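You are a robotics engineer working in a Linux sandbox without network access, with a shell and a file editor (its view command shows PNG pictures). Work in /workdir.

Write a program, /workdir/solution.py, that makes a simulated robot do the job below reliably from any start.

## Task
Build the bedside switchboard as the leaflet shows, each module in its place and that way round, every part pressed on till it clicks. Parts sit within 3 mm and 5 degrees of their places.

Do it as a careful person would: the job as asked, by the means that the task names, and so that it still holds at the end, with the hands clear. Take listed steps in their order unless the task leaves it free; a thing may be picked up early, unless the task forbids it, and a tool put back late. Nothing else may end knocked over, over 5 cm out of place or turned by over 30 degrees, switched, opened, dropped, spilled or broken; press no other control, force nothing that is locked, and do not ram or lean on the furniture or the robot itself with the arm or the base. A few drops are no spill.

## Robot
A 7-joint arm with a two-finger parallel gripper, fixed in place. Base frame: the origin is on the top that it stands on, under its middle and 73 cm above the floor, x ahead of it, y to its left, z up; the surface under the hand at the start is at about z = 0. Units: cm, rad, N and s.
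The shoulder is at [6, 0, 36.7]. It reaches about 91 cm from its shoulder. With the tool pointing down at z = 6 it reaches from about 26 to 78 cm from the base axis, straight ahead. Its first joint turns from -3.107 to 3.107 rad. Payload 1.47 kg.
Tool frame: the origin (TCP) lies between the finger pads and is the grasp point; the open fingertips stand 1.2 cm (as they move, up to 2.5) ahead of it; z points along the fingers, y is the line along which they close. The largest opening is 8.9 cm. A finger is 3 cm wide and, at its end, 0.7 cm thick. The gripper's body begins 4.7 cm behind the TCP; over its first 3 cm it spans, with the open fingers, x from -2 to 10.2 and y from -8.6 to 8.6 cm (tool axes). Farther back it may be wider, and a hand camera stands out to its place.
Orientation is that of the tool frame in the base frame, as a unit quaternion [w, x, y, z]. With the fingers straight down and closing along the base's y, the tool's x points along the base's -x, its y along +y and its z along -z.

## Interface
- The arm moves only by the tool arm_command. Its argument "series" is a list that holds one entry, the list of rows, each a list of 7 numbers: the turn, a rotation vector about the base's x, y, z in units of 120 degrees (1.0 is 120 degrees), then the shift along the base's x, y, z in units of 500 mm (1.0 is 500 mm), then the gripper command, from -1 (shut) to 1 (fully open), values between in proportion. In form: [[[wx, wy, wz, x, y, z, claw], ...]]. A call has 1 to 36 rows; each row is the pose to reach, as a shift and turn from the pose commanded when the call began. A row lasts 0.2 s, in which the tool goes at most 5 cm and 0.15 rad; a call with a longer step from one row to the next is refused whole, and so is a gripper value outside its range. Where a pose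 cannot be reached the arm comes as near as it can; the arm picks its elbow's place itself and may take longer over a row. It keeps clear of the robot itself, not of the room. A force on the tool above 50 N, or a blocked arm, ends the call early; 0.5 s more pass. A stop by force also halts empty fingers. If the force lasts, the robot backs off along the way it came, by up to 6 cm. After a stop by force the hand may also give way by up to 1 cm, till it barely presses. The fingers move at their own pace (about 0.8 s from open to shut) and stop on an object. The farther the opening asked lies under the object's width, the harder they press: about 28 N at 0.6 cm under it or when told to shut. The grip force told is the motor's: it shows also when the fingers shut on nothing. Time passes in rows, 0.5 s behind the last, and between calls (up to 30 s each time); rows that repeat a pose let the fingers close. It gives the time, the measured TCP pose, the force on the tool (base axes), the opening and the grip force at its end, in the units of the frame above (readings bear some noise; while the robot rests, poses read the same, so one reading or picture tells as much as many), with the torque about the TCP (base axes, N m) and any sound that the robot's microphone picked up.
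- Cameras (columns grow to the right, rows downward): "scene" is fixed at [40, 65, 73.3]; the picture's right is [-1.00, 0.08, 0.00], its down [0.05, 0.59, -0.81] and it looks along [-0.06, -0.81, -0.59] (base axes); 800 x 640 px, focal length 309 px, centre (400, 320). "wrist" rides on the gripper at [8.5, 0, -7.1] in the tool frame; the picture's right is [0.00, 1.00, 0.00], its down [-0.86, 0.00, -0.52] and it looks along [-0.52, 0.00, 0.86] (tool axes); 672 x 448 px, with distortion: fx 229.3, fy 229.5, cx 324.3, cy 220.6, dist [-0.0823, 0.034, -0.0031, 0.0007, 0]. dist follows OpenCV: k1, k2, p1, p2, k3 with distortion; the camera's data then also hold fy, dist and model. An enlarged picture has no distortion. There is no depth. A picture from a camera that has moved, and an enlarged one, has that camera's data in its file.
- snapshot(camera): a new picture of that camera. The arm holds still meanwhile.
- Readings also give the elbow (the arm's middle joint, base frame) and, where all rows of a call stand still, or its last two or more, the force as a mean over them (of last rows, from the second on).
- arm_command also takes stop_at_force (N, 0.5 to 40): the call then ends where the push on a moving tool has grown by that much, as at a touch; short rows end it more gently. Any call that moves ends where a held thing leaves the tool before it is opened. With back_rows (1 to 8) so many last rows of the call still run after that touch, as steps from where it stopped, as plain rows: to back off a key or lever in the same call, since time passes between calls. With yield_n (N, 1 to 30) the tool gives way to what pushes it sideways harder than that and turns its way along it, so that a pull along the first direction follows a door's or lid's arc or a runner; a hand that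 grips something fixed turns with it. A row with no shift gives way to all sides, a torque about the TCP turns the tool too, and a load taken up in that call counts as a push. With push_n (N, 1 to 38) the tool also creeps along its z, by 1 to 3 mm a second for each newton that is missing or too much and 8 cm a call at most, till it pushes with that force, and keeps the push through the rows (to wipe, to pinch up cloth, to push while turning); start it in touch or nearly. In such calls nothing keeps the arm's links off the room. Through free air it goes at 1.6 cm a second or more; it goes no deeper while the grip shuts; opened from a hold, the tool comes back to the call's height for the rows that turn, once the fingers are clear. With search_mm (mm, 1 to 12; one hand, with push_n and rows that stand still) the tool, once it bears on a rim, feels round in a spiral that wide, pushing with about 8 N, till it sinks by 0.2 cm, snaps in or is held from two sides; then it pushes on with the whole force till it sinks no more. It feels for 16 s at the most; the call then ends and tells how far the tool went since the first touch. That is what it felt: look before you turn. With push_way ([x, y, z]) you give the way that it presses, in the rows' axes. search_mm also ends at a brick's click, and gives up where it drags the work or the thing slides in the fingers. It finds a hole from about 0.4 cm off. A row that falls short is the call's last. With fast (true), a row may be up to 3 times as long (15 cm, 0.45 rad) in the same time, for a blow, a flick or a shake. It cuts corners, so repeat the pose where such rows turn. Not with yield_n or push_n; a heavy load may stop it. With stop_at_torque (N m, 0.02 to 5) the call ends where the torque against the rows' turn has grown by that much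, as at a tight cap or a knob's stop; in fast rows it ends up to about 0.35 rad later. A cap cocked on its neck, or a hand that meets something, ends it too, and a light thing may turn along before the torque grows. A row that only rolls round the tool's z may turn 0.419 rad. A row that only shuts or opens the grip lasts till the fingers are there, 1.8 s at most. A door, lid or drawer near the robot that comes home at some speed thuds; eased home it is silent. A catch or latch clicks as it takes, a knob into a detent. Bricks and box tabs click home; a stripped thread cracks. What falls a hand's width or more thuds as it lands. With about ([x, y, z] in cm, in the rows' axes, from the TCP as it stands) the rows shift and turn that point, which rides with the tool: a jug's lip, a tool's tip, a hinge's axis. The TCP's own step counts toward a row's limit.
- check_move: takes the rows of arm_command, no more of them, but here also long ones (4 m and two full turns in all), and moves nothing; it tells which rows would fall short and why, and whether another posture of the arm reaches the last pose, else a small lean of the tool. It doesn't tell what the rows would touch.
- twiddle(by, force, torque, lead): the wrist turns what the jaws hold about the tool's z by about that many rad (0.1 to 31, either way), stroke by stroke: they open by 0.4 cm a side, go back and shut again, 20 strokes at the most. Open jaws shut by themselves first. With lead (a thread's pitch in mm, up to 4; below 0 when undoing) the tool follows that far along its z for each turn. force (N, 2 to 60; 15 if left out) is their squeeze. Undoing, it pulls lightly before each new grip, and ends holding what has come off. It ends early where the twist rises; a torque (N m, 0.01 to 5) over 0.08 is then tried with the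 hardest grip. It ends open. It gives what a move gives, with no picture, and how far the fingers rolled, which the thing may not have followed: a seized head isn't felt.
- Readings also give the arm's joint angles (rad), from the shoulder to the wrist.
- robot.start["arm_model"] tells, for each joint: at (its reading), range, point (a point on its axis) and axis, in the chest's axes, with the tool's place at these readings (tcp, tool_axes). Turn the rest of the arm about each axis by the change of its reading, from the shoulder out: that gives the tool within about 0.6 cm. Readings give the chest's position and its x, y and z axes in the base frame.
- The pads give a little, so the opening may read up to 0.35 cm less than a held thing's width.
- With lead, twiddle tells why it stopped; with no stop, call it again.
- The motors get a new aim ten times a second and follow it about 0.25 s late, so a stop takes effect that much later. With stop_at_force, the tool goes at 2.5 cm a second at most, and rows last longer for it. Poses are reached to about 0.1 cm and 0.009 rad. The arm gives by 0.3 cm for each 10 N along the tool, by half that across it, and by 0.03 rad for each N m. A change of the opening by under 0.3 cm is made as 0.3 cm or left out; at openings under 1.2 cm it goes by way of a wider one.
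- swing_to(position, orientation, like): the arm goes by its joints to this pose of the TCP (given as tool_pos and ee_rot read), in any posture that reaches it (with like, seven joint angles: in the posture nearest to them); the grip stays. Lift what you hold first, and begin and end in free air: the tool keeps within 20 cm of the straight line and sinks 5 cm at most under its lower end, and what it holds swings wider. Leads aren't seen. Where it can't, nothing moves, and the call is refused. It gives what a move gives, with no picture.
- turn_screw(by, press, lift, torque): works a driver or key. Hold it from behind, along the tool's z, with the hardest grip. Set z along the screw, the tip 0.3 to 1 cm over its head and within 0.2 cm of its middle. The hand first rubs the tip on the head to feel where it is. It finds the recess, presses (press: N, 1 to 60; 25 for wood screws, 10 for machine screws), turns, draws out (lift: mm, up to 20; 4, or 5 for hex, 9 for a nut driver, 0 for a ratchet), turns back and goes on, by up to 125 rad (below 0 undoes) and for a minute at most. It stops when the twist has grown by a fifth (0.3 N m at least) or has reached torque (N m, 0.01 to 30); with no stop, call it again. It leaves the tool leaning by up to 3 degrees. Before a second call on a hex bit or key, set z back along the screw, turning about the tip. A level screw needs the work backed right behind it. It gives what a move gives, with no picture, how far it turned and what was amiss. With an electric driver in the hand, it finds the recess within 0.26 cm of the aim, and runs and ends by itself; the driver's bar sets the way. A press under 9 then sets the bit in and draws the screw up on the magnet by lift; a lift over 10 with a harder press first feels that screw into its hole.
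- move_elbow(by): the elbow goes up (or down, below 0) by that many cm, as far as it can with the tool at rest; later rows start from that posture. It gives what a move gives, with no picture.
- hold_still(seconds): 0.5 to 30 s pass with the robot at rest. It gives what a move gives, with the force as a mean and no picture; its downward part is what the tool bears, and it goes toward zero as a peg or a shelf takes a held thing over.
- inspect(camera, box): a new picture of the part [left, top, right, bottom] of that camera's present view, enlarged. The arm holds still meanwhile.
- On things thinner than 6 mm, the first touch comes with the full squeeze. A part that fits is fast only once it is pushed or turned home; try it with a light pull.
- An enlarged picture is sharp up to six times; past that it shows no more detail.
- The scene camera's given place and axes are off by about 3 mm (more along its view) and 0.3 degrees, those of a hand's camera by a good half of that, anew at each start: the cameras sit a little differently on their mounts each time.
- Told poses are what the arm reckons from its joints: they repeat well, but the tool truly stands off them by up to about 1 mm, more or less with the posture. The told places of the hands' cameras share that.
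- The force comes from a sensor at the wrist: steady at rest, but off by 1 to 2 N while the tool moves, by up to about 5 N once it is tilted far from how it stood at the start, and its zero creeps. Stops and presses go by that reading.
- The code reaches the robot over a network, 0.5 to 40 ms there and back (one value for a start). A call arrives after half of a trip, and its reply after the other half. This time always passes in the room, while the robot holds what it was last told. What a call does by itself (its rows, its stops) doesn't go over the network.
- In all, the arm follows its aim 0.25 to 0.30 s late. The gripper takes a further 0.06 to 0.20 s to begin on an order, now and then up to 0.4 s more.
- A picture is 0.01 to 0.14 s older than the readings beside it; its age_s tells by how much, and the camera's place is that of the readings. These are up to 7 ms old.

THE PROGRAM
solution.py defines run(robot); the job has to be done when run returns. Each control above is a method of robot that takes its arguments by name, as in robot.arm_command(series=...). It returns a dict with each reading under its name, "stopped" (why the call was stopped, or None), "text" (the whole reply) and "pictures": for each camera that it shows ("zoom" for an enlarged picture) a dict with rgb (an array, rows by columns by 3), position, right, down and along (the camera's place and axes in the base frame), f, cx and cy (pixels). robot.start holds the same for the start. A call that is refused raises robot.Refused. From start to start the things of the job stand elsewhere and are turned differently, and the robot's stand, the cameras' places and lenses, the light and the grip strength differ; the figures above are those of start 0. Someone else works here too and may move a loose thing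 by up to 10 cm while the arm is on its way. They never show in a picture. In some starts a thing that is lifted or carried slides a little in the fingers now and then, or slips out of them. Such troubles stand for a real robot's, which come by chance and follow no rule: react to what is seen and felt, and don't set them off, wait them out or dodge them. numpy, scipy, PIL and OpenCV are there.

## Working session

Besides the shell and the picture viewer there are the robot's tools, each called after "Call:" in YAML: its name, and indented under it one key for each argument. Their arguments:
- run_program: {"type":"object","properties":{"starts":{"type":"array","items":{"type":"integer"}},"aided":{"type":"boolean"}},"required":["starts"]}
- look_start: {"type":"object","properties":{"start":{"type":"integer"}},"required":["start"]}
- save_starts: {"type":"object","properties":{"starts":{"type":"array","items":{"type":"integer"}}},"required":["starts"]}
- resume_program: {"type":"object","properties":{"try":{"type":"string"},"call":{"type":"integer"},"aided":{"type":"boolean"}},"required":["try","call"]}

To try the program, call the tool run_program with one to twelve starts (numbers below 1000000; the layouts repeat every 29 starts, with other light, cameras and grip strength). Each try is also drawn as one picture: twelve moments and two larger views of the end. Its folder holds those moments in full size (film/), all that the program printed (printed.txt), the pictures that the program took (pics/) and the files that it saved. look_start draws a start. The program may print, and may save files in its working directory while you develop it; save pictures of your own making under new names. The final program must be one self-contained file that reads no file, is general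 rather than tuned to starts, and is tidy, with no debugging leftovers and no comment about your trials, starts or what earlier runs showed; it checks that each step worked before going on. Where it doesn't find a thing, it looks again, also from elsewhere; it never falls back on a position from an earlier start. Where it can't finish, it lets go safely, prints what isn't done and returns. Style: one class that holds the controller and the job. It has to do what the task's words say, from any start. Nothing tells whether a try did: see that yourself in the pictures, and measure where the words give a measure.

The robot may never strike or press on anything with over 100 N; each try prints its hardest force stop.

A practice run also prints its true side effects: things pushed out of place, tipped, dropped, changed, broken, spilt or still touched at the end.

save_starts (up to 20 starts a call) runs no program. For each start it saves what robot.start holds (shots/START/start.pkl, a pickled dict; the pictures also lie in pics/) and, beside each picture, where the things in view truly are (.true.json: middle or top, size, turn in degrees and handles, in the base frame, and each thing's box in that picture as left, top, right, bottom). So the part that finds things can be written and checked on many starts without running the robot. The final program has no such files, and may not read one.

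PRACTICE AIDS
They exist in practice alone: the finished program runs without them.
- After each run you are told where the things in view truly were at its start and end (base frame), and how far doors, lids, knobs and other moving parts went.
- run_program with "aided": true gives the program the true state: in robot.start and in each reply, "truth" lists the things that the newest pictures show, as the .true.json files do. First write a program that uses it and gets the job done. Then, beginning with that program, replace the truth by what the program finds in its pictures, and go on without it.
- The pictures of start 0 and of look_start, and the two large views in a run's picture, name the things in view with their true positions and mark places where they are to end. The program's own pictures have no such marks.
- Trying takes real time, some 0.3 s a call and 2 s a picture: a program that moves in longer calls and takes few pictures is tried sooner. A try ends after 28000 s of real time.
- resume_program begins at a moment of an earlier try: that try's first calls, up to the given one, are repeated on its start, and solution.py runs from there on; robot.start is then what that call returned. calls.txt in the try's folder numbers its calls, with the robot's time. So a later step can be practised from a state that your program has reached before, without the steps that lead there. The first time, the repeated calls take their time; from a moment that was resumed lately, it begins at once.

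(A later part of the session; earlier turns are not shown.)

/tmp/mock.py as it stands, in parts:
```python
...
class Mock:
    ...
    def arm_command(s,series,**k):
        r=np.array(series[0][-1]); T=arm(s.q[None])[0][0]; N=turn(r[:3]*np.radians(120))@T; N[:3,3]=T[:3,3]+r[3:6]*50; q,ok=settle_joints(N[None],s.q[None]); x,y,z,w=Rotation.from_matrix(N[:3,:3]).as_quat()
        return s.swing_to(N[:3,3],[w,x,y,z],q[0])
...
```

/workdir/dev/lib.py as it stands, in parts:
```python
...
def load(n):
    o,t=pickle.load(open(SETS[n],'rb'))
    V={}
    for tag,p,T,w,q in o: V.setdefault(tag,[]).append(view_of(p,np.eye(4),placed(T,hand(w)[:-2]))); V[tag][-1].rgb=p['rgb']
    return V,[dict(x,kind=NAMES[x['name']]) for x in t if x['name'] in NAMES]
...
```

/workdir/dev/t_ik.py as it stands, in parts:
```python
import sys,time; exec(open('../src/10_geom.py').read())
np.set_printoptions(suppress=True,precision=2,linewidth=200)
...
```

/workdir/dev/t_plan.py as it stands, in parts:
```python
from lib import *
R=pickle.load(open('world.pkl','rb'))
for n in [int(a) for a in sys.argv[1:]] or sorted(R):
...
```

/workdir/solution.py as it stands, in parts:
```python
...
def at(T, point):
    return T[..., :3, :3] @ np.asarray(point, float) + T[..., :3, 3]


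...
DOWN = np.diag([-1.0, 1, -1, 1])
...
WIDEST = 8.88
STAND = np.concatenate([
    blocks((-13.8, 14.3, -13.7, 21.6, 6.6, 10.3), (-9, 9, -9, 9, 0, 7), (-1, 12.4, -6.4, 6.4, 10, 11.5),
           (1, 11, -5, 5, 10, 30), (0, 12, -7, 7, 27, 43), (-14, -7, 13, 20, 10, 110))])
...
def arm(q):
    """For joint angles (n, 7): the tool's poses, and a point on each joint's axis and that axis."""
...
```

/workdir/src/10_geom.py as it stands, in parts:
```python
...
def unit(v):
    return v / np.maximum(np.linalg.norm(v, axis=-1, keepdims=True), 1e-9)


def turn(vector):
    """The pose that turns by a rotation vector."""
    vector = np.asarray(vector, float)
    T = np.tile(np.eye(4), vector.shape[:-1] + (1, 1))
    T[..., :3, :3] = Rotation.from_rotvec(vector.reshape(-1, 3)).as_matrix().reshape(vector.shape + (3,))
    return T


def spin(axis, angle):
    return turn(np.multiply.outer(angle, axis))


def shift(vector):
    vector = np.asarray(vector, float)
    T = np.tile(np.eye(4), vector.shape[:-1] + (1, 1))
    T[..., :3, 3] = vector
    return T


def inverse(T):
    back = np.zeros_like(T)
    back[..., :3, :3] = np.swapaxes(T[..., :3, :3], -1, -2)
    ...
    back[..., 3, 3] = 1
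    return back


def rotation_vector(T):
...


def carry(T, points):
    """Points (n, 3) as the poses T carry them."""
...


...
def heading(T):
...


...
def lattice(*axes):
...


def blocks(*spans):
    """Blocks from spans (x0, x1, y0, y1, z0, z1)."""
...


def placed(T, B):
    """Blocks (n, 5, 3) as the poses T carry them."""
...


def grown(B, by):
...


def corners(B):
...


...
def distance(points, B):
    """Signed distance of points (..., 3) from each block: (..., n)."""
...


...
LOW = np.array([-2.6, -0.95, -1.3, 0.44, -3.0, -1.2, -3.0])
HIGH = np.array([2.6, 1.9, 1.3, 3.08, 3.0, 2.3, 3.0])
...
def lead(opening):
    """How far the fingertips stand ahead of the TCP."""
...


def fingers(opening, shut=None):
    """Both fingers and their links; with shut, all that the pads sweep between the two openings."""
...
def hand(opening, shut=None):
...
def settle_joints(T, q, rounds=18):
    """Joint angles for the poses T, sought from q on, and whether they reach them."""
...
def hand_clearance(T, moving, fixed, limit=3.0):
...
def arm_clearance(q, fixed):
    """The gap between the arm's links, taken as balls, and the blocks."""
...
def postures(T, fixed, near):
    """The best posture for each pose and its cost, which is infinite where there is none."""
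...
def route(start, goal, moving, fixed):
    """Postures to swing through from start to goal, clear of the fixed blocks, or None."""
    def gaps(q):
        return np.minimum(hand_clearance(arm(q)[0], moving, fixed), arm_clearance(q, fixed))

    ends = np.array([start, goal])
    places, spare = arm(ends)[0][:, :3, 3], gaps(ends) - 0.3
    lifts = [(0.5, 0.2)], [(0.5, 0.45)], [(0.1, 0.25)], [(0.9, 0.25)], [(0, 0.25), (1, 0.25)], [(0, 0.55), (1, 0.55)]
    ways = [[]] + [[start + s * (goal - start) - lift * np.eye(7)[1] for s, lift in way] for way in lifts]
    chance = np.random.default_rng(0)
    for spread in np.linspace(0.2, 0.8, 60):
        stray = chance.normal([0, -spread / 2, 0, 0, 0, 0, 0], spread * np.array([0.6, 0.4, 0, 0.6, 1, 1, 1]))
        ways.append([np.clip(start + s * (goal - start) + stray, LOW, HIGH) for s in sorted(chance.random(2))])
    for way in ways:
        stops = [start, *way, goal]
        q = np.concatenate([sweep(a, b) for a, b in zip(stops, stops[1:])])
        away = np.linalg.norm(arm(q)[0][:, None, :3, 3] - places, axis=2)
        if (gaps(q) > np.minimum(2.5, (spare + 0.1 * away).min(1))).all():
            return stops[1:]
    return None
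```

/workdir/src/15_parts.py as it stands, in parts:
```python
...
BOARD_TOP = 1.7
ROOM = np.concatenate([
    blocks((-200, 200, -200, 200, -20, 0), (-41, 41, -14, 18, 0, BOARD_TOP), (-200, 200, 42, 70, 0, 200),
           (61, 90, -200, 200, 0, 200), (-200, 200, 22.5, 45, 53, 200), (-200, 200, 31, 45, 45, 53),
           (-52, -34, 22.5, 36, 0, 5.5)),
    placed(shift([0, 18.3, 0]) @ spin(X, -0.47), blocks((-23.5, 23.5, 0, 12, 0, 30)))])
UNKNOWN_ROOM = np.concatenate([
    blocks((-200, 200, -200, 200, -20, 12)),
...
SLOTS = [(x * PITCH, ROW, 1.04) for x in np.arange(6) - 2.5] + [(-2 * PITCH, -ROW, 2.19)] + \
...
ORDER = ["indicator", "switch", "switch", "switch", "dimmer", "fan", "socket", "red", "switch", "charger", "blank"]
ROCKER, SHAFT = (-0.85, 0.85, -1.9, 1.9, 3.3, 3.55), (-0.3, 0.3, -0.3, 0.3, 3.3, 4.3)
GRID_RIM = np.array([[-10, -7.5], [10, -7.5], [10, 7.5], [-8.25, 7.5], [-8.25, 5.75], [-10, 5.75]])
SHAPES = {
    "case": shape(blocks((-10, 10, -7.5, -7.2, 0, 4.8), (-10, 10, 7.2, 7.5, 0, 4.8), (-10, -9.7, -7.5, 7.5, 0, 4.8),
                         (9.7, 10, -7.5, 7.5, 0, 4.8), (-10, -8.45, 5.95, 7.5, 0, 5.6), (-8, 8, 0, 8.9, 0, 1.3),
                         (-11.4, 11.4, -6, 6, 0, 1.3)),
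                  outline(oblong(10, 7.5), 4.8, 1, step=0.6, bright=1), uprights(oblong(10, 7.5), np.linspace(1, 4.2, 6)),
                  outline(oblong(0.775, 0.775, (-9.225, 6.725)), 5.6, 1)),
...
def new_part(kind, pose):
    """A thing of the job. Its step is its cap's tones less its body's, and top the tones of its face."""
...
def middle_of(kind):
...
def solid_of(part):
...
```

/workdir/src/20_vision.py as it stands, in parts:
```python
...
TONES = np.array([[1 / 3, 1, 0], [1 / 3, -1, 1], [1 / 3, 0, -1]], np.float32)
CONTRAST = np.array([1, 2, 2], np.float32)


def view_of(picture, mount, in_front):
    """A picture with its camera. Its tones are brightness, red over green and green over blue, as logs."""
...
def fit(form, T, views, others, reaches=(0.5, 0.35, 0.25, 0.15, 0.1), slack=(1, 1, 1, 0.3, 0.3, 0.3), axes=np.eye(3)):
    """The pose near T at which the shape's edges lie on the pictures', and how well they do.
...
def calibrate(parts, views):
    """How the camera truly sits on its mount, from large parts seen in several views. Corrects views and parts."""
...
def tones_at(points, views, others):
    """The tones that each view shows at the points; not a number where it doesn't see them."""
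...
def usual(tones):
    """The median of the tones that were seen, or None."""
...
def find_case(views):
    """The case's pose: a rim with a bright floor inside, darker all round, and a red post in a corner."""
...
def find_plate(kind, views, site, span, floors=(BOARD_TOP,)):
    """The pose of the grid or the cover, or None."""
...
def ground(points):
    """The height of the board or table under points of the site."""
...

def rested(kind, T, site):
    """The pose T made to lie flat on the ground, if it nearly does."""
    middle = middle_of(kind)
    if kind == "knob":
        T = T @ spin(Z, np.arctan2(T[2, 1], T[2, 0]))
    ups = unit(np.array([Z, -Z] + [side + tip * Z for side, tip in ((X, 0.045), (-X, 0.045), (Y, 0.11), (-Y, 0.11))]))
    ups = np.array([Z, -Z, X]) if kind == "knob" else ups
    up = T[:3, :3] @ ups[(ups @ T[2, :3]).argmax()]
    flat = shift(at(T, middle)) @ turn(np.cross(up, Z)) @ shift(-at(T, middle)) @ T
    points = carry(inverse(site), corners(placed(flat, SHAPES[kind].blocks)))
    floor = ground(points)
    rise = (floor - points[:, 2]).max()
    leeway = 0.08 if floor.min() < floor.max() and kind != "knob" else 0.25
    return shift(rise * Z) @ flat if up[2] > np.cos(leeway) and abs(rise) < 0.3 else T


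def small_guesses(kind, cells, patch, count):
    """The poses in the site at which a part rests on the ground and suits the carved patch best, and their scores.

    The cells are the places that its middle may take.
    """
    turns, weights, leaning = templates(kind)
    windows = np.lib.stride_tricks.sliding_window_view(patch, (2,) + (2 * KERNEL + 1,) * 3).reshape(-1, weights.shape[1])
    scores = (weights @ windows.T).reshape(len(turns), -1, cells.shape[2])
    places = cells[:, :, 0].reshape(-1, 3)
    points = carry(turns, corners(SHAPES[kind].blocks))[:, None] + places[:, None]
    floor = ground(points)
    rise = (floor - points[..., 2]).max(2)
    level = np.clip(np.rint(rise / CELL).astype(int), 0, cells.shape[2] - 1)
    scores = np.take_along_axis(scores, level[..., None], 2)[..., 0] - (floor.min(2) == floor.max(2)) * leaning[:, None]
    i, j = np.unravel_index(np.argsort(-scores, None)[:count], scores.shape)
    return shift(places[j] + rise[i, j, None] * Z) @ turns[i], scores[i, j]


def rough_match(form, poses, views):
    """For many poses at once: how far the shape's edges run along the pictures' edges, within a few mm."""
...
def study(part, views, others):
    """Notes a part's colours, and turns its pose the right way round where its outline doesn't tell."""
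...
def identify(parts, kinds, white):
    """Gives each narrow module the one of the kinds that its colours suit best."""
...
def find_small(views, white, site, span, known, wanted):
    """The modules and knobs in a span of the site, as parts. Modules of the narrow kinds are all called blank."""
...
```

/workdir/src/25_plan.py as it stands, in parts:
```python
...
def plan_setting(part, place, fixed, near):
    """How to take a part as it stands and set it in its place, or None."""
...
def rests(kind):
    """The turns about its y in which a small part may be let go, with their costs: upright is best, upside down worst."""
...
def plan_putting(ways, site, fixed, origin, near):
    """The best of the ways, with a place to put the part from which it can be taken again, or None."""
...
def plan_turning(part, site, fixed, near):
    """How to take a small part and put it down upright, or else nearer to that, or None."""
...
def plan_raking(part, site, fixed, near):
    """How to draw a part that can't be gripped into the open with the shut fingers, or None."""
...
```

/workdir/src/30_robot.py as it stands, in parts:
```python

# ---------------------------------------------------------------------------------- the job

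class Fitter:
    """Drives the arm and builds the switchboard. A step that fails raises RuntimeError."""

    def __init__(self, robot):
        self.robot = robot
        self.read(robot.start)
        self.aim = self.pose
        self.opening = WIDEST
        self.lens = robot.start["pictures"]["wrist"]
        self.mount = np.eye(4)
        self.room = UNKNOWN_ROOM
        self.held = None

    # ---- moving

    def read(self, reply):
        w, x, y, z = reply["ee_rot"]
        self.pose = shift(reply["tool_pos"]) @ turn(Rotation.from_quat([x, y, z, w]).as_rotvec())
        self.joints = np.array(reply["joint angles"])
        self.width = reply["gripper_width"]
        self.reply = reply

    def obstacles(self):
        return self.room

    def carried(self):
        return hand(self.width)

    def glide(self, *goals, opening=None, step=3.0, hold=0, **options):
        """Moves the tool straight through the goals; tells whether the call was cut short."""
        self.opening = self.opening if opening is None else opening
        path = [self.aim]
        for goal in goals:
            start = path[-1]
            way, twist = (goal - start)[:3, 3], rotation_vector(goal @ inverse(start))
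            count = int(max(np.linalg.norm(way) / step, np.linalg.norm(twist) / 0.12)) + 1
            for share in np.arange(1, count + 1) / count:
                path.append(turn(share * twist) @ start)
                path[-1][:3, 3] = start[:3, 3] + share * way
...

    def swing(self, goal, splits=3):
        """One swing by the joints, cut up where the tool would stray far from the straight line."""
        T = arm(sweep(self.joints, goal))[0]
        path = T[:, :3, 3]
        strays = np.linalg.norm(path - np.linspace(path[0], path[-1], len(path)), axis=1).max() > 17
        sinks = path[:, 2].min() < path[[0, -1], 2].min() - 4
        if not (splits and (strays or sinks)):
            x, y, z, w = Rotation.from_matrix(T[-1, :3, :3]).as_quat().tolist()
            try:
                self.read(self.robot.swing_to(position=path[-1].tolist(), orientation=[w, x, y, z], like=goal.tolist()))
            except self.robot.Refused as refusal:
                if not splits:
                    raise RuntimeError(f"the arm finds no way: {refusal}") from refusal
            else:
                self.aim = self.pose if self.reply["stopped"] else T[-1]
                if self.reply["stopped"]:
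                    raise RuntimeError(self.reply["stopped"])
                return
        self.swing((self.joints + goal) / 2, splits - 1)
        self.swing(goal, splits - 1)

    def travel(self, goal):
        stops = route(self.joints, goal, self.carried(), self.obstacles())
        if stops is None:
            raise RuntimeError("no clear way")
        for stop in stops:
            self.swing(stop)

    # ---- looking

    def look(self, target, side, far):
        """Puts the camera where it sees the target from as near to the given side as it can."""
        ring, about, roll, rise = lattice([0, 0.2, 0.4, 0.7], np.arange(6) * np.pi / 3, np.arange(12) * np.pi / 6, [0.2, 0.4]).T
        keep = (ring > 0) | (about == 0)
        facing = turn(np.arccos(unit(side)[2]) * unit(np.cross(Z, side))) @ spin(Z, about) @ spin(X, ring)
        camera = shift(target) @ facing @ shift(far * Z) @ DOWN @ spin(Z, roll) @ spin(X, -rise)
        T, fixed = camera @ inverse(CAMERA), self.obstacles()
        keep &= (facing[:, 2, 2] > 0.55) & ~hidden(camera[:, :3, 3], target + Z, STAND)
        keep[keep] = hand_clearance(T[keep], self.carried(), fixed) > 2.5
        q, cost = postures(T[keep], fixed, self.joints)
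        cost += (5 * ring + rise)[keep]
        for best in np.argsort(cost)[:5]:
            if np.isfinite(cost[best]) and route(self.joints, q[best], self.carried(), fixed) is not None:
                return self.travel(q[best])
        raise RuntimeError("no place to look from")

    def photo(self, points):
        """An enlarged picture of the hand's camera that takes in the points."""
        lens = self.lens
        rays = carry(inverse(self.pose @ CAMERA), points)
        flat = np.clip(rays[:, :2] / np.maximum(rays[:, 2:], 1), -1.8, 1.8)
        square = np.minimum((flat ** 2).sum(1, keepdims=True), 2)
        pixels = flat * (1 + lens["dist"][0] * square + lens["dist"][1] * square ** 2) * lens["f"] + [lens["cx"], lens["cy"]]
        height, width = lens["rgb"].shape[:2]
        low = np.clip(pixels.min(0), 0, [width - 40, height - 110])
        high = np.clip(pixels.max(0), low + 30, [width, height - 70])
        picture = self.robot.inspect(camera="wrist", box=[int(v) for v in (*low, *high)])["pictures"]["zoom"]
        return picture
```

```bash
cd /workdir; grep -rh "heard" runs/008_start2/printed.txt | head -3 | cut -c1-700; python3 - <<'E'
old=open('/workdir/src/30_robot.py').read()
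swing=old[old.index('    def swing('):old.index('    # ---- looking')]
swing=swing.replace('''                self.aim = self.pose if self.reply["stopped"] else T[-1]
                if self.reply["stopped"]:
                    raise RuntimeError(self.reply["stopped"])
''','''                if self.reply["stopped"]:
                    raise RuntimeError(self.reply["stopped"])
''')
look=old[old.index('    # ---- looking'):]
look=look.replace("        return picture\n","        return view_of(picture, self.mount, placed(self.pose, hand(self.width)[:-2]))\n")
look=look.replace("as near to the given side as it can.\"\"\"","as near to the given side as it can, if anywhere.\"\"\"")
look=look.replace('''                return self.travel(q[best])
        raise RuntimeError("no place to look from")''','''                self.travel(q[best])
                return True
        return False''')
new='''

# ---------------------------------------------------------------------------------- the job

STEPS_OF_LEAFLET = [("grid", (0, 0, 0)), *[(kind, (x, y, -0.8)) for kind, (x, y, _) in zip(ORDER, SLOTS)],
                    ("cover", (0, 0, 0.8)), *[("knob", (x, y, 2.6)) for x, y, _ in SLOTS[4:6]]]
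PLATES = ("grid", "cover")
WHOLE = (-54, 54, -28, 27)


class Fitter:
    """Drives the arm and builds the switchboard. A step that fails raises RuntimeError."""

    def __init__(self, robot):
        self.robot = robot
        self.held = self.hold = None
        self.read(robot.start)
        self.opening = WIDEST
        self.lens = robot.start["pictures"]["wrist"]
        self.mount = np.eye(4)
        self.room = UNKNOWN_ROOM
        self.site = self.white = self.seat = None
        self.loose, self.built, self.lost_at = [], [], None
        self.steps = list(STEPS_OF_LEAFLET)
        self.searches = 0

    # ---- moving

    def read(self, reply):
        w, x, y, z = reply["ee_rot"]
        self.pose = shift(reply["tool_pos"]) @ turn(Rotation.from_quat([x, y, z, w]).as_rotvec())
        self.joints = np.array(reply["joint angles"])
        self.width = reply["gripper_width"]
        self.reply = reply
        if self.held and "left the tool" in (reply["stopped"] or ""):
            kind, self.held, self.lost_at = self.held.kind, None, self.pose[:3, 3]
            raise RuntimeError(f"the {kind} slipped out of the fingers")

    def obstacles(self, but=None):
        return np.concatenate([self.room] + [solid_of(part) for part in self.loose + self.built if part is not but])

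    def carried(self):
        return np.concatenate([hand(self.width)] + ([placed(self.hold, SHAPES[self.held.kind].blocks)] if self.held else []))

    def glide(self, *goals, opening=None, steps=(3.0, 3.0, 3.0), hold=0, **options):
        """Moves the tool straight through the goals, by such steps a row; tells whether the call was cut short."""
        self.opening = self.opening if opening is None else opening
        path = [self.pose]
        for goal, step in zip(goals, steps):
            start = path[-1]
            way, twist = (goal - start)[:3, 3], rotation_vector(goal @ inverse(start))
            count = int(max(np.linalg.norm(way) / step, np.linalg.norm(twist) / 0.12)) + 1
            for share in np.arange(1, count + 1) / count:
                path.append(turn(share * twist) @ start)
                path[-1][:3, 3] = start[:3, 3] + share * way
        path = np.array(path[1:] + path[-1:] * hold)
        claw = np.full((len(path), 1), np.clip(2 * self.opening / WIDEST - 1, -1, 1))
        rows = np.hstack([rotation_vector(path @ inverse(self.pose)) / np.radians(120), (path - self.pose)[:, :3, 3] / 50, claw])
        try:
            self.read(self.robot.arm_command(series=[rows.tolist()], **options))
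        except self.robot.Refused as refusal:
            raise RuntimeError(f"a move was refused: {refusal}") from refusal
        return self.reply["stopped"]

    def grip(self, opening):
        if abs(opening - self.opening) > 0.1 or abs(opening - self.width) > 0.3:
            self.glide(self.pose, opening=opening)

    def push(self, force, rows=3, **options):
        """Presses straight down on the spot; tells whether something clicked."""
        self.glide(hold=rows, push_n=force, push_way=[0, 0, -1], **options)
        return self.clicked()

    def clicked(self):
        return any(sound in self.reply["text"].partition("heard:")[2] for sound in ("snap", "click"))

'''+swing+'''    def hover(self, T, near):
        q, reached = settle_joints(T[None], near[None])
        if not reached[0]:
            raise RuntimeError("out of reach")
        self.travel(q[0])

    def withdraw(self):
        """Takes the hand out from among the things: straight up with a load, else back along the fingers."""
        up = shift(np.linspace(1, LIFT, 4)[:, None] * Z) @ self.pose
        if self.held and hand_clearance(up, hand(self.width), self.obstacles()).min() > 0.2:
            self.glide(up[-1], steps=[1.2])
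        else:
            first = shift((0.8 if self.held else 0.1) * Z) @ self.pose
            self.glide(first, first @ shift(-BACK * Z), steps=[1.2, 1.7])

'''+look+'''
    def screens(self, but=None):
        return grown(np.concatenate([STAND, self.obstacles(but)]), -0.12)

    def find_site(self):
        """Finds the case; the room and the first survey are laid out from it."""
        outward = self.pose[:3, 3] * [1, 1, 0]
        self.glide(shift(-unit(outward) * max(0, np.linalg.norm(outward) - 36)) @ self.pose)
        views = []
        for x, y in ((38, -4), (35, -30), (35, 25), (42, -15), (42, 10), (28, -40), (28, 40)):
            if self.look(np.array([x, y, 2]), np.array([-0.1, 0, 1]), 46):
                views.append(self.photo(lattice([x - 23, x + 27], [y - 45, y + 45], [2])))
                pose = find_case(views[-1:]) if len(views) < 4 else find_case(views)
                if pose is not None:
                    self.built = [new_part("case", pose)]
                    self.lay_out(pose)
                    return
        raise RuntimeError("the case is not to be seen")

    def lay_out(self, case):
        self.site = shift(case[:3, 3] * [1, 1, 0]) @ spin(Z, heading(case))
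        self.room = placed(self.site, ROOM)
        self.seat = self.site @ shift((BOARD_TOP + 4.2) * Z)

    def views_of(self, middle, tiles, sides, far):
        """Pictures of tiles (x0, x1, y0, y1) of the site from several sides, taken well above whatever lies there."""
        views, room = [], self.room
        self.room = np.concatenate([room, placed(self.site, blocks((-60, 60, -35, 30, 0, min(9, self.pose[2, 3] - 4))))])
        try:
            for side in sides:
                if self.look(at(self.site, [*middle, 2]), self.site[:3, :3] @ side, far):
                    views += [self.photo(carry(self.site, lattice(tile[:2], tile[2:], [2]))) for tile in tiles]
        finally:
            self.room = room
        return views

    def survey(self):
        """Looks the whole table over."""
        self.searches += 1
        sides = carry(spin(Z, 0.5 * np.sin(2 * self.searches - 2)), [[0, 0.1, 1], [-0.7, 0.35, 1], [0, -0.7, 1], [0.7, 0.35, 1]])
        views = [view for x in (0, -34, 34) for view in
                 self.views_of((x, 2), [(x - 18, x + 18, -25, 2), (x - 18, x + 18, 1, 27)], sides, 37)]
        if self.white is None:
            case = self.built[0]
            case.pose = fit(SHAPES["case"], case.pose, views, blocks())[0]
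            self.lay_out(case.pose)
            plates = [new_part(kind, find_plate(kind, views, self.site, WHOLE)) for kind in PLATES]
            self.loose = [plate for plate in plates if plate.pose is not None]
            self.mount = calibrate([case] + self.loose, views)
            self.lay_out(case.pose)
            self.white = usual(tones_at(carry(self.site, lattice([-6, -3, 0, 3, 6], [-3, 0, 3], [2])), views, blocks()))
        self.take_stock(views, WHOLE)

    def search(self, place):
        """Looks over the surroundings of a place."""
        self.searches += 1
        x, y, _ = at(inverse(self.site), place)
        reach = 21 if set(PLATES) & set(self.missing()) else 14
        span = (x - reach, x + reach, y - reach, y + reach)
        sides = carry(spin(Z, self.searches), [[0, 0.1, 1], [-0.7, 0.4, 1], [0, -0.8, 1], [0.7, 0.4, 1]])
        self.take_stock(self.views_of((x, y), [span], sides, 2 * reach), span)

    def missing(self):
        kinds = [kind for kind, _ in self.steps]
        for part in self.loose:
            kinds.remove(part.kind)
        return kinds

    def take_stock(self, views, span):
        """Brings what is known of the loose parts in a span of the site up to date."""
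        def inside(part):
            x, y, _ = at(inverse(self.site), part.pose[:3, 3])
            return span[0] < x < span[1] and span[2] < y < span[3]

        self.loose = [part for part in self.loose if not inside(part) or self.confirm(part, views)]
        for kind in set(PLATES) & set(self.missing()):
            pose = find_plate(kind, views, self.site, span, (BOARD_TOP, 0.4, 4.0))
            self.loose += [] if pose is None else [new_part(kind, pose)]
        wanted = ["blank" if kind in NARROW else kind for kind in self.missing() if kind not in PLATES]
        known = np.concatenate([STAND, placed(self.site, NOT_PARTS)] + [solid_of(part) for part in self.loose + self.built])
        self.loose += find_small(views, self.white, self.site, span, known, wanted) if wanted else []
        for part in filter(inside, self.loose):
            part.pose = rested(part.kind, part.pose, self.site)
            study(part, views, self.screens(part))
        self.name_modules()

    def name_modules(self):
        identify([part for part in self.loose if part.kind in NARROW], [kind for kind, _ in self.steps if kind in NARROW], self.white)

    def confirm(self, part, views):
        """Fits a part anew about where it was; tells whether it is there."""
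        form, others, middle = SHAPES[part.kind], self.screens(part), at(part.pose, middle_of(part.kind))
        T, match = fit(form, part.pose, views, others, slack=LEVEL)
        if match < 0.62 and part.kind not in PLATES:
            x, y, yaw = lattice(*[np.arange(-5, 6) * 0.3] * 2, np.arange(-3, 4) * 0.17).T
            poses = shift(middle + np.column_stack([x, y, 0 * x])) @ spin(Z, yaw) @ shift(-middle) @ part.pose
            other = fit(form, poses[rough_match(form, poses, views).argmax()], views, others, slack=LEVEL)
            T, match = other if other[1] > match + 0.05 else (T, match)
        if match > 0.45:
            part.pose = T @ spin(Z, -heading(inverse(part.pose) @ T)) if part.kind == "knob" else T
        part.match = match
        return match > 0.45

    def views_from_above(self):
        """Two close pictures of the case, with the hand held as it is for setting parts in."""
        q, cost = postures(self.site @ shift(21 * Z) @ DOWN @ spin(Z, np.array([0, np.pi])), self.obstacles(), self.joints)
        views = []
        self.grip(WIDEST)
        for best in np.argsort(cost)[:np.isfinite(cost).sum()]:
            self.travel(q[best])
            views.append(self.photo(carry(self.site, lattice([-11, 11], [-8.5, 8.5], [7]))))
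        return views

    def measure_seat(self):
        """Measures where the case stands now: by its rim, or by the grid and the modules in it."""
        views, (case, *inside) = self.views_from_above(), self.built
        part = inside[0] if inside else case
        T, match = fit(SHAPES[part.kind], part.pose, views, grown(np.concatenate([blocks()] + [solid_of(p) for p in inside[1:]]), 0.15),
                       (0.3, 0.2, 0.15, 0.1, 0.1), (0.3, 0.3, 0.1, 0.001, 0.001, 0.05))
        part.match = match
        if match > 0.4:
            change = T @ inverse(part.pose)
            self.seat = change @ self.seat
            for part in self.built:
                part.pose = change @ part.pose

    # ---- handling

    def pick(self, part, plan):
        """Takes a part up as planned. Tells False if a last look at it calls for a new plan."""
        self.grip(plan.width + plan.play)
        self.travel(plan.start)
        kind, before = part.kind, part.pose
        views = [self.photo(corners(grown(solid_of(part), 1.8)))]
        if not self.confirm(part, views):
            self.loose, self.lost_at = [other for other in self.loose if other is not part], before[:3, 3]
            raise RuntimeError(f"the {kind} is no longer where it was")
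        study(part, views, self.screens(part))
        self.name_modules()
        change = inverse(before) @ part.pose
        if part.kind != kind or np.linalg.norm(change[:3, 3]) > 0.7 or np.linalg.norm(rotation_vector(change)) > 0.15:
            return False
        pose = part.pose @ inverse(before) @ plan.pose
        T = pose @ plan.grip
        self.glide(T @ shift(-0.75 * BACK * Z), T, stop_at_force=6)
        if np.linalg.norm((self.pose - T)[:3, 3]) > 0.4:
            self.lost_at = before[:3, 3]
            raise RuntimeError(f"the fingers met something on the way to the {kind}")
        self.glide(self.pose, opening=plan.width - 0.8)
        if not -0.4 < self.width - plan.width < 0.6:
            self.lost_at = before[:3, 3]
            self.grip(plan.width + plan.play)
            raise RuntimeError(f"the fingers missed the {kind}")
        self.loose = [other for other in self.loose if other is not part]
        self.held, self.hold = part, inverse(self.pose) @ pose
        self.withdraw()
        return True

    def let_go(self, play=1.2):
        part, self.held = self.held, None
        part.pose = self.pose @ self.hold
        self.glide(self.pose, opening=min(self.width + play, WIDEST))
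        return part

    def put(self, goal, end):
        """Lowers the held part till it touches the ground in the given pose, and lets it settle there."""
        self.travel(end)
        T = goal @ inverse(self.hold)
        self.glide(shift(1.5 * Z) @ T, shift(0.5 * Z) @ T, shift(-0.35 * Z) @ T, steps=(1, 1, 0.17), stop_at_force=3)
        part = self.let_go()
        self.loose.append(part)
        part.pose = settled(part.kind, part.pose, self.site)
        self.withdraw()

    def rake(self, part, plan):
        self.grip(0)
        self.travel(plan.start)
        self.lost_at = part.pose[:3, 3] + plan.way
        self.loose = [other for other in self.loose if other is not part]
        if not self.glide(plan.begin, stop_at_force=6):
            self.glide(shift(plan.way) @ plan.begin, steps=[0.35], stop_at_force=8)
        self.withdraw()

    def rearrange(self, part):
        """Brings a small part one move nearer to standing upright in the open; tells whether there is such a move."""
        plan = plan_turning(part, self.site, self.obstacles(part), self.joints)
        if plan:
            if self.pick(part, plan):
                self.put(plan.goal, plan.end)
            return True
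        plan = plan_raking(part, self.site, self.obstacles(part), self.joints)
        if plan:
            self.rake(part, plan)
        return plan is not None

    def find(self, kind):
        """The loose part of a kind that is nearest to ready, looking for it if need be."""
        if self.lost_at is not None:
            place, self.lost_at = self.lost_at, None
            self.search(place)
        if all(part.kind != kind for part in self.loose):
            self.survey()
        parts = [part for part in self.loose if part.kind == kind]
        if not parts:
            raise RuntimeError(f"the {kind} is not to be found")
        return max(parts, key=lambda part: part.pose[2, 2] > 0.99)

    def fetch(self, kind, place):
        """Takes up a part of the kind in a grip that can set it in its place; gives the arm's posture there."""
        for _ in range(8):
            part = self.find(kind)
            plan = plan_setting(part, place, self.obstacles(part), self.joints)
            if plan and self.pick(part, plan):
                return plan.end
            if not plan and (kind in PLATES or not self.rearrange(part)):
                near = [other for other in self.loose if other is not part and other.kind not in PLATES
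                        and distance(other.pose[:3, 3], solid_of(part)).min() < 12]
                near.sort(key=lambda other: np.linalg.norm((other.pose - part.pose)[:3, 3]))
                if not any(self.rearrange(other) for other in near):
                    self.lost_at = part.pose[:3, 3]
                    raise RuntimeError(f"the {kind} can't be reached")
        raise RuntimeError(f"the {kind} won't stand upright")

    # ---- building

    def check_hold(self):
        """Looks at the held part, in case it has slid in the fingers."""
        form, T = SHAPES[self.held.kind], self.pose @ self.hold
        views = [self.photo(corners(grown(placed(T, form.blocks), 0.8)))]
        still = fit(form, T, views, blocks(), (0.2, 0.15, 0.1), (0.05, 0.05, 0.003, 0.001, 0.001, 0.002), self.pose[:3, :3])
        slid = fit(form, T, views, blocks(), (0.7, 0.5, 0.35, 0.25, 0.15, 0.1), (0.5, 0.05, 0.5, 0.002, 0.2, 0.002), self.pose[:3, :3])
        self.holds = T, still, slid
        self.hold = inverse(self.pose) @ (slid if slid[1] > still[1] + 0.12 else still)[0]

    def height_over(self, place):
        return (self.pose @ self.hold - place)[2, 3]

    def set_in(self, kind, place, near):
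        """Sets the held part in its place and lets it go; tells whether it clicked."""
        rise, depth = (5.0, 0.0) if kind in PLATES else (2.8, 0.3) if kind == "knob" else (5.5, 0.9)
        self.hover(shift(rise * Z) @ place @ inverse(self.hold), near)
        clicked = False
        for attempt in range(3):
            self.check_hold()
            T = place @ inverse(self.hold)
            self.glide(shift((rise - 0.5) * Z) @ T, shift((depth + 1.5) * Z) @ T, shift(depth * Z) @ T, steps=(1, 1, 0.25), stop_at_force=4)
            if kind == "cover":
                break
            for _ in range(3):
                high = self.height_over(place) > depth + 0.35
                if kind == "grid" and not high:
                    break
                clicked = self.push(8, search_mm=4 + attempt) if high else self.push(24, 6)
                if clicked or not high:
                    break
            if clicked or self.height_over(place) < depth + 0.35:
                break
            self.glide(shift(rise * Z) @ T)
        else:
            raise RuntimeError(f"the {kind} won't go into its place")
        self.glide(shift(np.clip(0.03 * self.reply["ft_force"][2], 0, 1) * Z) @ self.pose)
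        self.let_go(0.8)
        self.glide(shift(3 * Z) @ self.pose)
        return clicked

    def press(self, top):
        """Presses with the shut fingers on a point of the work; tells whether it clicked."""
        T = shift(top + lead(0) * Z) @ spin(Z, heading(self.site)) @ DOWN @ spin(Z, np.array([0, np.pi]))
        q, cost = postures(T, self.obstacles(), self.joints)
        T = T[cost.argmin()]
        self.grip(0)
        self.hover(shift(3 * Z) @ T, q[cost.argmin()])
        self.glide(shift(1.2 * Z) @ T, T, steps=(1, 0.25), stop_at_force=5)
        clicked = self.clicked() or self.push(36, 8)
        self.glide(shift(4 * Z) @ self.pose)
        return clicked

    def do_step(self):
        kind, spot = self.steps[0]
        if kind in PLATES or len(self.built) == 2:
            self.measure_seat()
        place = self.seat @ shift(spot)
        clicked = self.set_in(kind, place, self.fetch(kind, place))
        self.built.append(new_part(kind, place))
        self.steps.pop(0)
        top = at(place, corners(SHAPES[kind].blocks)[:, 2].max() * Z)
        if not (clicked or self.press(top)):
            print(f"the {kind} was not heard to click")

    def recover(self):
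        """Puts down what is held and takes the hand clear."""
        if self.held:
            self.glide(shift(3 * Z) @ self.pose)
            way = SimpleNamespace(cost=0, rest=rests(self.held.kind)[0][0], grip=inverse(self.hold), width=self.width, start=self.joints)
            plan = plan_putting([way], self.site, self.obstacles(), self.pose[:3, 3], self.joints)
            self.put(plan.goal, plan.end)
        elif self.pose[2, 3] < 18:
            self.withdraw()

    def work(self):
        self.find_site()
        self.survey()
        failures = 0
        for _ in range(60):
            if not self.steps or failures > 6:
                break
            try:
                self.do_step()
                failures = 0
            except RuntimeError as trouble:
                print(trouble)
                failures += 1
                self.recover()
        self.glide(shift(8 * Z) @ self.pose)
        print("not done: " + ", ".join(kind for kind, _ in self.steps) if self.steps else "the switchboard is built")


def run(robot):
    Fitter(robot).work()
'''
open('/workdir/src/30_robot.py','w').write(new)
s=open('/workdir/src/15_parts.py').read()
s=s.replace('''UNKNOWN_ROOM =''','''NOT_PARTS = np.concatenate([ROOM[-1:], blocks((-10, 10, -7.5, 7.5, 1.7, 6.5), (-53, -33, 21, 36, 0, 3))])
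UNKNOWN_ROOM =''')
s=s.replace('''ROCKER, SHAFT =''','''NARROW = set(ORDER) - {"socket"}
ROCKER, SHAFT =''')
open('/workdir/src/15_parts.py','w').write(s)
s=open('/workdir/src/20_vision.py').read()
s=s.replace('''CONTRAST = np.array([1, 2, 2], np.float32)
''','''CONTRAST = np.array([1, 2, 2], np.float32)
LEVEL = (1, 1, 0.001, 0.0003, 0.0003, 0.3)
''')
a=s.index('def rested('); b=s.index('def small_guesses(')
s=s[:a]+'''def settled(kind, T, site):
    """The pose in which a part comes to lie flat on the ground from the pose T."""
    if kind == "knob":
        T, ups = T @ spin(Z, np.arctan2(T[2, 1], T[2, 0])), np.array([Z, -Z, X])
    else:
        ups = unit(np.array([Z, -Z, X + 0.045 * Z, 0.045 * Z - X, Y + 0.11 * Z, 0.11 * Z - Y]))
    up, middle = T[:3, :3] @ ups[(ups @ T[2, :3]).argmax()], at(T, middle_of(kind))
    flat = shift(middle) @ turn(unit(np.cross(up, Z)) * np.arccos(min(up[2], 1))) @ shift(-middle) @ T
    points = carry(inverse(site), corners(placed(flat, SHAPES[kind].blocks)))
    return shift((ground(points) - points[:, 2]).max() * Z) @ flat


def rested(kind, T, site):
    """The pose T made to lie flat on the ground, if it nearly does."""
    flat = settled(kind, T, site)
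    floor = ground(carry(inverse(site), corners(placed(flat, SHAPES[kind].blocks))))
    leeway = 0.25 if kind == "knob" or floor.min() == floor.max() else 0.08
    near = np.linalg.norm(at(flat - T, middle_of(kind))) < 0.3
    upright = abs(flat[2, 2] - T[2, 2]) < leeway and flat[:3, 2] @ T[:3, 2] > np.cos(leeway)
    return flat if near and upright and (kind == "knob" or flat[2, :3] @ T[2, :3] > np.cos(leeway)) else T


'''+s[b:]
s=s.replace('''    upright = abs(flat[2, 2] - T[2, 2]) < leeway and flat[:3, 2] @ T[:3, 2] > np.cos(leeway)
    return flat if near and upright and (kind == "knob" or flat[2, :3] @ T[2, :3] > np.cos(leeway)) else T''','''    turned = flat[:3, 2] @ T[:3, 2] if kind == "knob" else flat[2, :3] @ T[2, :3]
    return flat if near and turned > np.cos(leeway) else T''')
s=s.replace('''    near = np.linalg.norm(at(flat - T, middle_of(kind))) < 0.3
''','''    near = np.linalg.norm(at(flat - T, middle_of(kind))) < 0.3 and kind not in ("grid", "cover")
''')
open('/workdir/src/20_vision.py','w').write(s)
E
cat shots/0/pics/000_scene.true.json | head -c 900; ls runs/014_start0 runs/014_start0/pics | head -20
```

```text
{"time_s": 0.0, "things": [{"name": "grid frame", "centre": [53.4, 23.8, 2.4], "size": [20.0, 15.0, 1.4], "yaw": -114.0, "tilt": 0, "foot_top_z": [1.7, 3.1], "box": [280, 421, 374, 521]}, {"name": "indicator module", "centre": [71.5, 13.4, 2.8], "size": [2.2, 4.5, 3.5], "yaw": -153.0, "tilt": 87, "foot_top_z": [1.6, 4.0], "box": [253, 421, 271, 443]}, {"name": "white switch module", "centre": [85.3, 18.9, 1.9], "size": [2.2, 4.5, 3.6], "yaw": 37.0, "tilt": 92, "foot_top_z": [0.0, 3.9], "box": [187, 446, 211, 470]}, {"name": "white switch module", "centre": [50.6, -15.8, 2.8], "size": [2.2, 4.5, 3.6], "yaw": 173.0, "tilt": 87, "foot_top_z":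 [1.6, 4.0], "box": [342, 346, 355, 360]}, {"name": "white switch module", "centre": [24.3, -36.3, 2.8], "size": [2.2, 4.5, 3.6], "yaw": -126.0, "tilt": 87, "foot_top_z": [1.6, 4.0], "box": [411, 310, 424, 321]}, {"name": "white switch module", "centre"runs/014_start0:
calls.txt
film
film.png
log.pkl
pics
printed.txt
solution.py
survey.pkl

runs/014_start0/pics:
000_scene.json
000_scene.png
000_wrist.json
000_wrist.png
003_zoom.json
003_zoom.png
005_zoom.json
005_zoom.png
006_zoom.json
```

```bash
cd /workdir/dev; cat > t_mock.py <<'E'
from lib import *
import lib
R=pickle.load(open('world.pkl','rb'))
class Mock:
    class Refused(Exception): pass
    def __init__(s,n):
        s.start=pickle.load(open(f'/workdir/shots/{n}/start.pkl','rb')); s.q=np.array([0,-.3,0,2,0,1,0.]); s.t=0; s.n=0; s.w=8.88; s.worst=9
        s.start.update(s.rep())
    def rep(s,**k):
        T=arm(s.q[None])[0][0]; x,y,z,w=Rotation.from_matrix(T[:3,:3]).as_quat(); s.n+=1
        return {**dict(tool_pos=T[:3,3],ee_rot=[w,x,y,z],gripper_width=s.w,stopped=None,time=s.t,text='',ft_force=[0,0,0]),'joint angles':s.q,**k}
    def swing_to(s,position,orientation,like):
        s.t+=1+np.abs(s.q-like).max(); s.q=np.array(like); return s.rep()
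    def arm_command(s,series,**k):
        rows=np.array(series[0]); assert 1<=len(rows)<=36,len(rows)
        r=rows[-1]; T=arm(s.q[None])[0][0]; N=turn(r[:3]*np.radians(120))@T; N[:3,3]=T[:3,3]+r[3:6]*50; q,ok=settle_joints(N[None],s.q[None]); s.q=q[0]
        if not ok[0]: print('   unreachable glide',N[:3,3])
        o=(r[6]+1)*4.44; s.t+=.5+max(.2*len(rows),np.linalg.norm(r[3:6])*20*('stop_at_force' in k))
        s.w=o+.8 if sys._getframe(2).f_code.co_name=='pick' and 'stop_at_force' not in k or s.f.held else o
        return s.rep(text='heard: snap' if 'push_n' in k else '')
lib.study=lambda *a:None
for n in [int(a) for a in sys.argv[1:]] or sorted(R):
    site,parts,F=R[n]; m=Mock(n); t0=time.time()
    class D(Fitter):
        def find_site(s): s.built=[parts[0]]; s.lay_out(parts[0].pose)
        def survey(s):
            if s.white is None:
                s.white=np.zeros(3); s.loose=parts[1:]+F; s.all=list(s.loose)
                for f in F: f.pose=rested(f.kind,f.pose,site)
        def search(s,p): s.views_of(at(inverse(site),p)[:2],[],[[0,.1,1],[-.7,.4,1]],28)
        def rake(s,p,plan): super().rake(p,plan); p.pose=shift(.9*plan.way)@p.pose; s.loose.append(p); print('  raked')
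        def photo(s,p): return None
        def confirm(s,p,v): return True
        def name_modules(s): pass
        def check_hold(s): pass
        def measure_seat(s): s.views_from_above()
    m.f=f=D(m); f.work(); print(n,'calls',m.n,'sim',round(m.t),'cpu',round(time.time()-t0))
E
timeout 550 python3 t_mock.py 0 3 7 9 13 16 2>&1 | tail -40
```

```text
no clear way
no clear way
no clear way
Traceback (most recent call last):
  File "/workdir/src/30_robot.py", line 457, in work
    self.do_step()
    ~~~~~~~~~~~~^^
  File "/workdir/src/30_robot.py", line 432, in do_step
    clicked = self.set_in(kind, place, self.fetch(kind, place))
                                       ~~~~~~~~~~^^^^^^^^^^^^^
  File "/workdir/src/30_robot.py", line 364, in fetch
    if not plan and (kind in PLATES or not self.rearrange(part)):
                                           ~~~~~~~~~~~~~~^^^^^^
  File "/workdir/src/30_robot.py", line 338, in rearrange
    self.put(plan.goal, plan.end)
    ~~~~~~~~^^^^^^^^^^^^^^^^^^^^^
  File "/workdir/src/30_robot.py", line 316, in put
    self.travel(end)
    ~~~~~~~~~~~^^^^^
  File "/workdir/src/30_robot.py", line 100, in travel
    raise RuntimeError("no clear way")
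RuntimeError: no clear way

During handling of the above exception, another exception occurred:

Traceback (most recent call last):
  File "/workdir/dev/t_mock.py", line 37, in <module>
    m.f=f=D(m); f.work(); print(n,'calls',m.n,'sim',round(m.t),'cpu',round(time.time()-t0))
                ~~~~~~^^
  File "/workdir/src/30_robot.py", line 462, in work
    self.recover()
    ~~~~~~~~~~~~^^
  File "/workdir/src/30_robot.py", line 445, in recover
    self.put(plan.goal, plan.end)
             ^^^^^^^^^
AttributeError: 'NoneType' object has no attribute 'goal'
```

```bash
cd /workdir/dev; python3 - <<'E'
s=open('t_mock.py').read()
s=s.replace("        def photo(s,p)","""        def travel(s,g):
            try: super().travel(g)
            except RuntimeError:
                e=np.array([s.joints,g]); T=arm(e)[0]; print('NOWAY',sys._getframe(1).f_code.co_name,s.steps[0][0],e,T[:,:3,3],T[:,:3,2],hand_clearance(T,s.carried(),s.obstacles()),arm_clearance(e,s.obstacles())); pickle.dump((e,s.carried(),s.obstacles()),open('/tmp/nw.pkl','wb')); raise
        def photo(s,p)""")
open('t_mock.py','w').write(s)
E
timeout 550 python3 t_mock.py 0 2>&1 | head -20
```

```text
NOWAY pick switch [[-1.26  0.52 -0.    2.16 -0.    0.46 -0.22]
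 [ 0.64  1.07 -0.    1.14  0.06  1.54  0.09]] [[ 20.85 -46.59   7.62]
 [ 47.33  32.41   7.27]] [[ 0.   -0.   -1.  ]
 [-0.5  -0.29 -0.82]] [3. 3.] [ 7.29 14.91]
no clear way
NOWAY pick switch [[-1.26  0.39 -0.    2.17 -0.    0.58 -0.22]
 [ 0.64  1.07 -0.    1.14  0.06  1.54  0.09]] [[ 20.85 -46.59  12.72]
 [ 47.33  32.41   7.27]] [[ 0.   -0.   -1.  ]
 [-0.5  -0.29 -0.82]] [3. 3.] [ 7.29 14.91]
no clear way
NOWAY put red [[-1.    0.73 -0.    1.7   0.12  1.07 -1.19]
 [ 0.57  0.4  -0.02  2.36  0.35  0.41 -1.87]] [[ 34.9  -41.04   8.38]
 [ 42.67  23.64   8.18]] [[-0.1   0.35 -0.93]
 [-0.07  0.11 -0.99]] [3. 3.] [ 8.34 15.63]
no clear way
Traceback (most recent call last):
  File "/workdir/src/30_robot.py", line 457, in work
    self.do_step()
    ~~~~~~~~~~~~^^
  File "/workdir/src/30_robot.py", line 432, in do_step
```

```bash
cd /workdir; python3 - <<'E'
s=open('src/10_geom.py').read()
a=s.index("    lifts = [(0.5, 0.2)]"); b=s.index("    chance =")
s=s[:a]+'''    bases = np.linspace(start, goal, 5)
    T, ways = arm(bases)[0], [[]]
    out = np.linalg.norm(T[:, :2, 3], axis=1, keepdims=True)
    for up, draw in ((7, 0), (12, 0.3), (16, 0.7), (22, 1)):
        moves = up * Z + draw * (40 - out) * unit(T[:, :3, 3] * [1, 1, 0])
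        raised = settle_joints(shift(moves) @ T, bases, 8)[0]
        ways += [list(raised[some]) for some in ([2], [1], [3], [0], [4], [1, 3], [0, 4], [0, 2, 4])]
    ways.sort(key=len)
'''+s[b:]
s=s.replace('''        ways.append([np.clip(start + s * (goal - start) + stray, LOW, HIGH) for s in sorted(chance.random(2))])''','''        ways.append([raised[0], np.clip(raised[2] + stray, LOW, HIGH), raised[4]] if chance.random() < 0.4 else
                    [np.clip(start + s * (goal - start) + stray, LOW, HIGH) for s in sorted(chance.random(2))])''')
open('src/10_geom.py','w').write(s)
E
cd dev; timeout 550 python3 t_mock.py 2>&1 | head -60
```

```text
NOWAY pick switch [[ 0.03  0.06  0.    2.62  0.    0.47 -0.76]
 [-1.21  1.05  0.    1.18 -0.09  1.52 -0.13]] [[ 42.83   1.14  13.87]
 [ 22.54 -49.52   7.27]] [[-0.    0.   -1.  ]
 [-0.29  0.5  -0.82]] [3.   2.28] [12.31  2.99]
no clear way
the switchboard is built
0 calls 378 sim 580 cpu 20
the knob can't be reached
the knob can't be reached
the knob can't be reached
the knob can't be reached
the knob can't be reached
the knob can't be reached
the knob can't be reached
not done: knob
3 calls 329 sim 522 cpu 40
NOWAY pick switch [[-1.24  0.8   0.    1.76 -0.51  1.27 -0.38]
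 [ 0.16  0.89 -0.    1.44  0.38  1.33  0.49]] [[ 10.24 -43.36   6.41]
 [ 55.92  16.39   8.97]] [[-0.61  0.35 -0.71]
 [-0.5   0.29 -0.82]] [3. 3.] [10.64 13.5 ]
no clear way
NOWAY pick switch [[-1.19  0.79  0.01  1.65 -0.46  1.39 -0.41]
 [ 0.16  0.89 -0.    1.44  0.38  1.33  0.49]] [[ 13.3  -45.12  10.05]
 [ 55.92  16.39   8.97]] [[-0.61  0.35 -0.71]
 [-0.5   0.29 -0.82]] [3. 3.] [ 7.92 13.5 ]
no clear way
NOWAY pick switch [[-1.15  0.8   0.01  1.5  -0.43  1.52 -0.44]
 [ 0.16  0.89 -0.    1.44  0.38  1.33  0.49]] [[ 16.37 -46.89  13.68]
 [ 55.92  16.39   8.97]] [[-0.61  0.35 -0.71]
 [-0.5   0.29 -0.82]] [3. 3.] [ 3.44 13.5 ]
no clear way
NOWAY pick switch [[-1.11  0.85  0.01  1.31 -0.41  1.67 -0.47]
 [ 0.16  0.89 -0.    1.44  0.38  1.33  0.49]] [[ 19.43 -48.66  17.32]
 [ 55.92  16.39   8.97]] [[-0.61  0.35 -0.71]
 [-0.5   0.29 -0.82]] [3. 3.] [-0.57 13.5 ]
no clear way
NOWAY pick switch [[-1.07  0.93  0.01  1.05 -0.4   1.84 -0.51]
 [ 0.16  0.89 -0.    1.44  0.38  1.33  0.49]] [[ 22.49 -50.43  20.95]
 [ 55.92  16.39   8.97]] [[-0.61  0.35 -0.71]
 [-0.5   0.29 -0.82]] [1.02 3.  ] [-4.11 13.5 ]
no clear way
NOWAY pick switch [[-1.07  0.93  0.01  1.05 -0.4   1.84 -0.51]
 [ 0.16  0.89 -0.    1.44  0.38  1.33  0.49]] [[ 22.49 -50.43  20.95]
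 [ 55.92  16.39   8.97]] [[-0.61  0.35 -0.71]
 [-0.5   0.29 -0.82]] [1.02 3.  ] [-4.11 13.5 ]
no clear way
NOWAY pick switch [[-1.07  0.93  0.01  1.05 -0.4   1.84 -0.51]
 [ 0.16  0.89 -0.    1.44  0.38  1.33  0.49]] [[ 22.49 -50.43  20.95]
 [ 55.92  16.39   8.97]] [[-0.61  0.35 -0.71]
 [-0.5   0.29 -0.82]] [1.02 3.  ] [-4.11 13.5 ]
no clear way
not done: switch, dimmer, fan, socket, red, switch, charger, blank, cover, knob, knob
4 calls 123 sim 187 cpu 15
the switch won't stand upright
the switch won't stand upright
the switch won't stand upright
the switchboard is built
5 calls 584 sim 843 cpu 31
NOWAY pick knob [[-0.53 -0.01  0.    2.67  0.    0.49 -2.1 ]
 [-0.05  0.09 -0.4   2.79 -3.   -0.27 -0.87]] [[ 36.47 -17.95  14.78]
```

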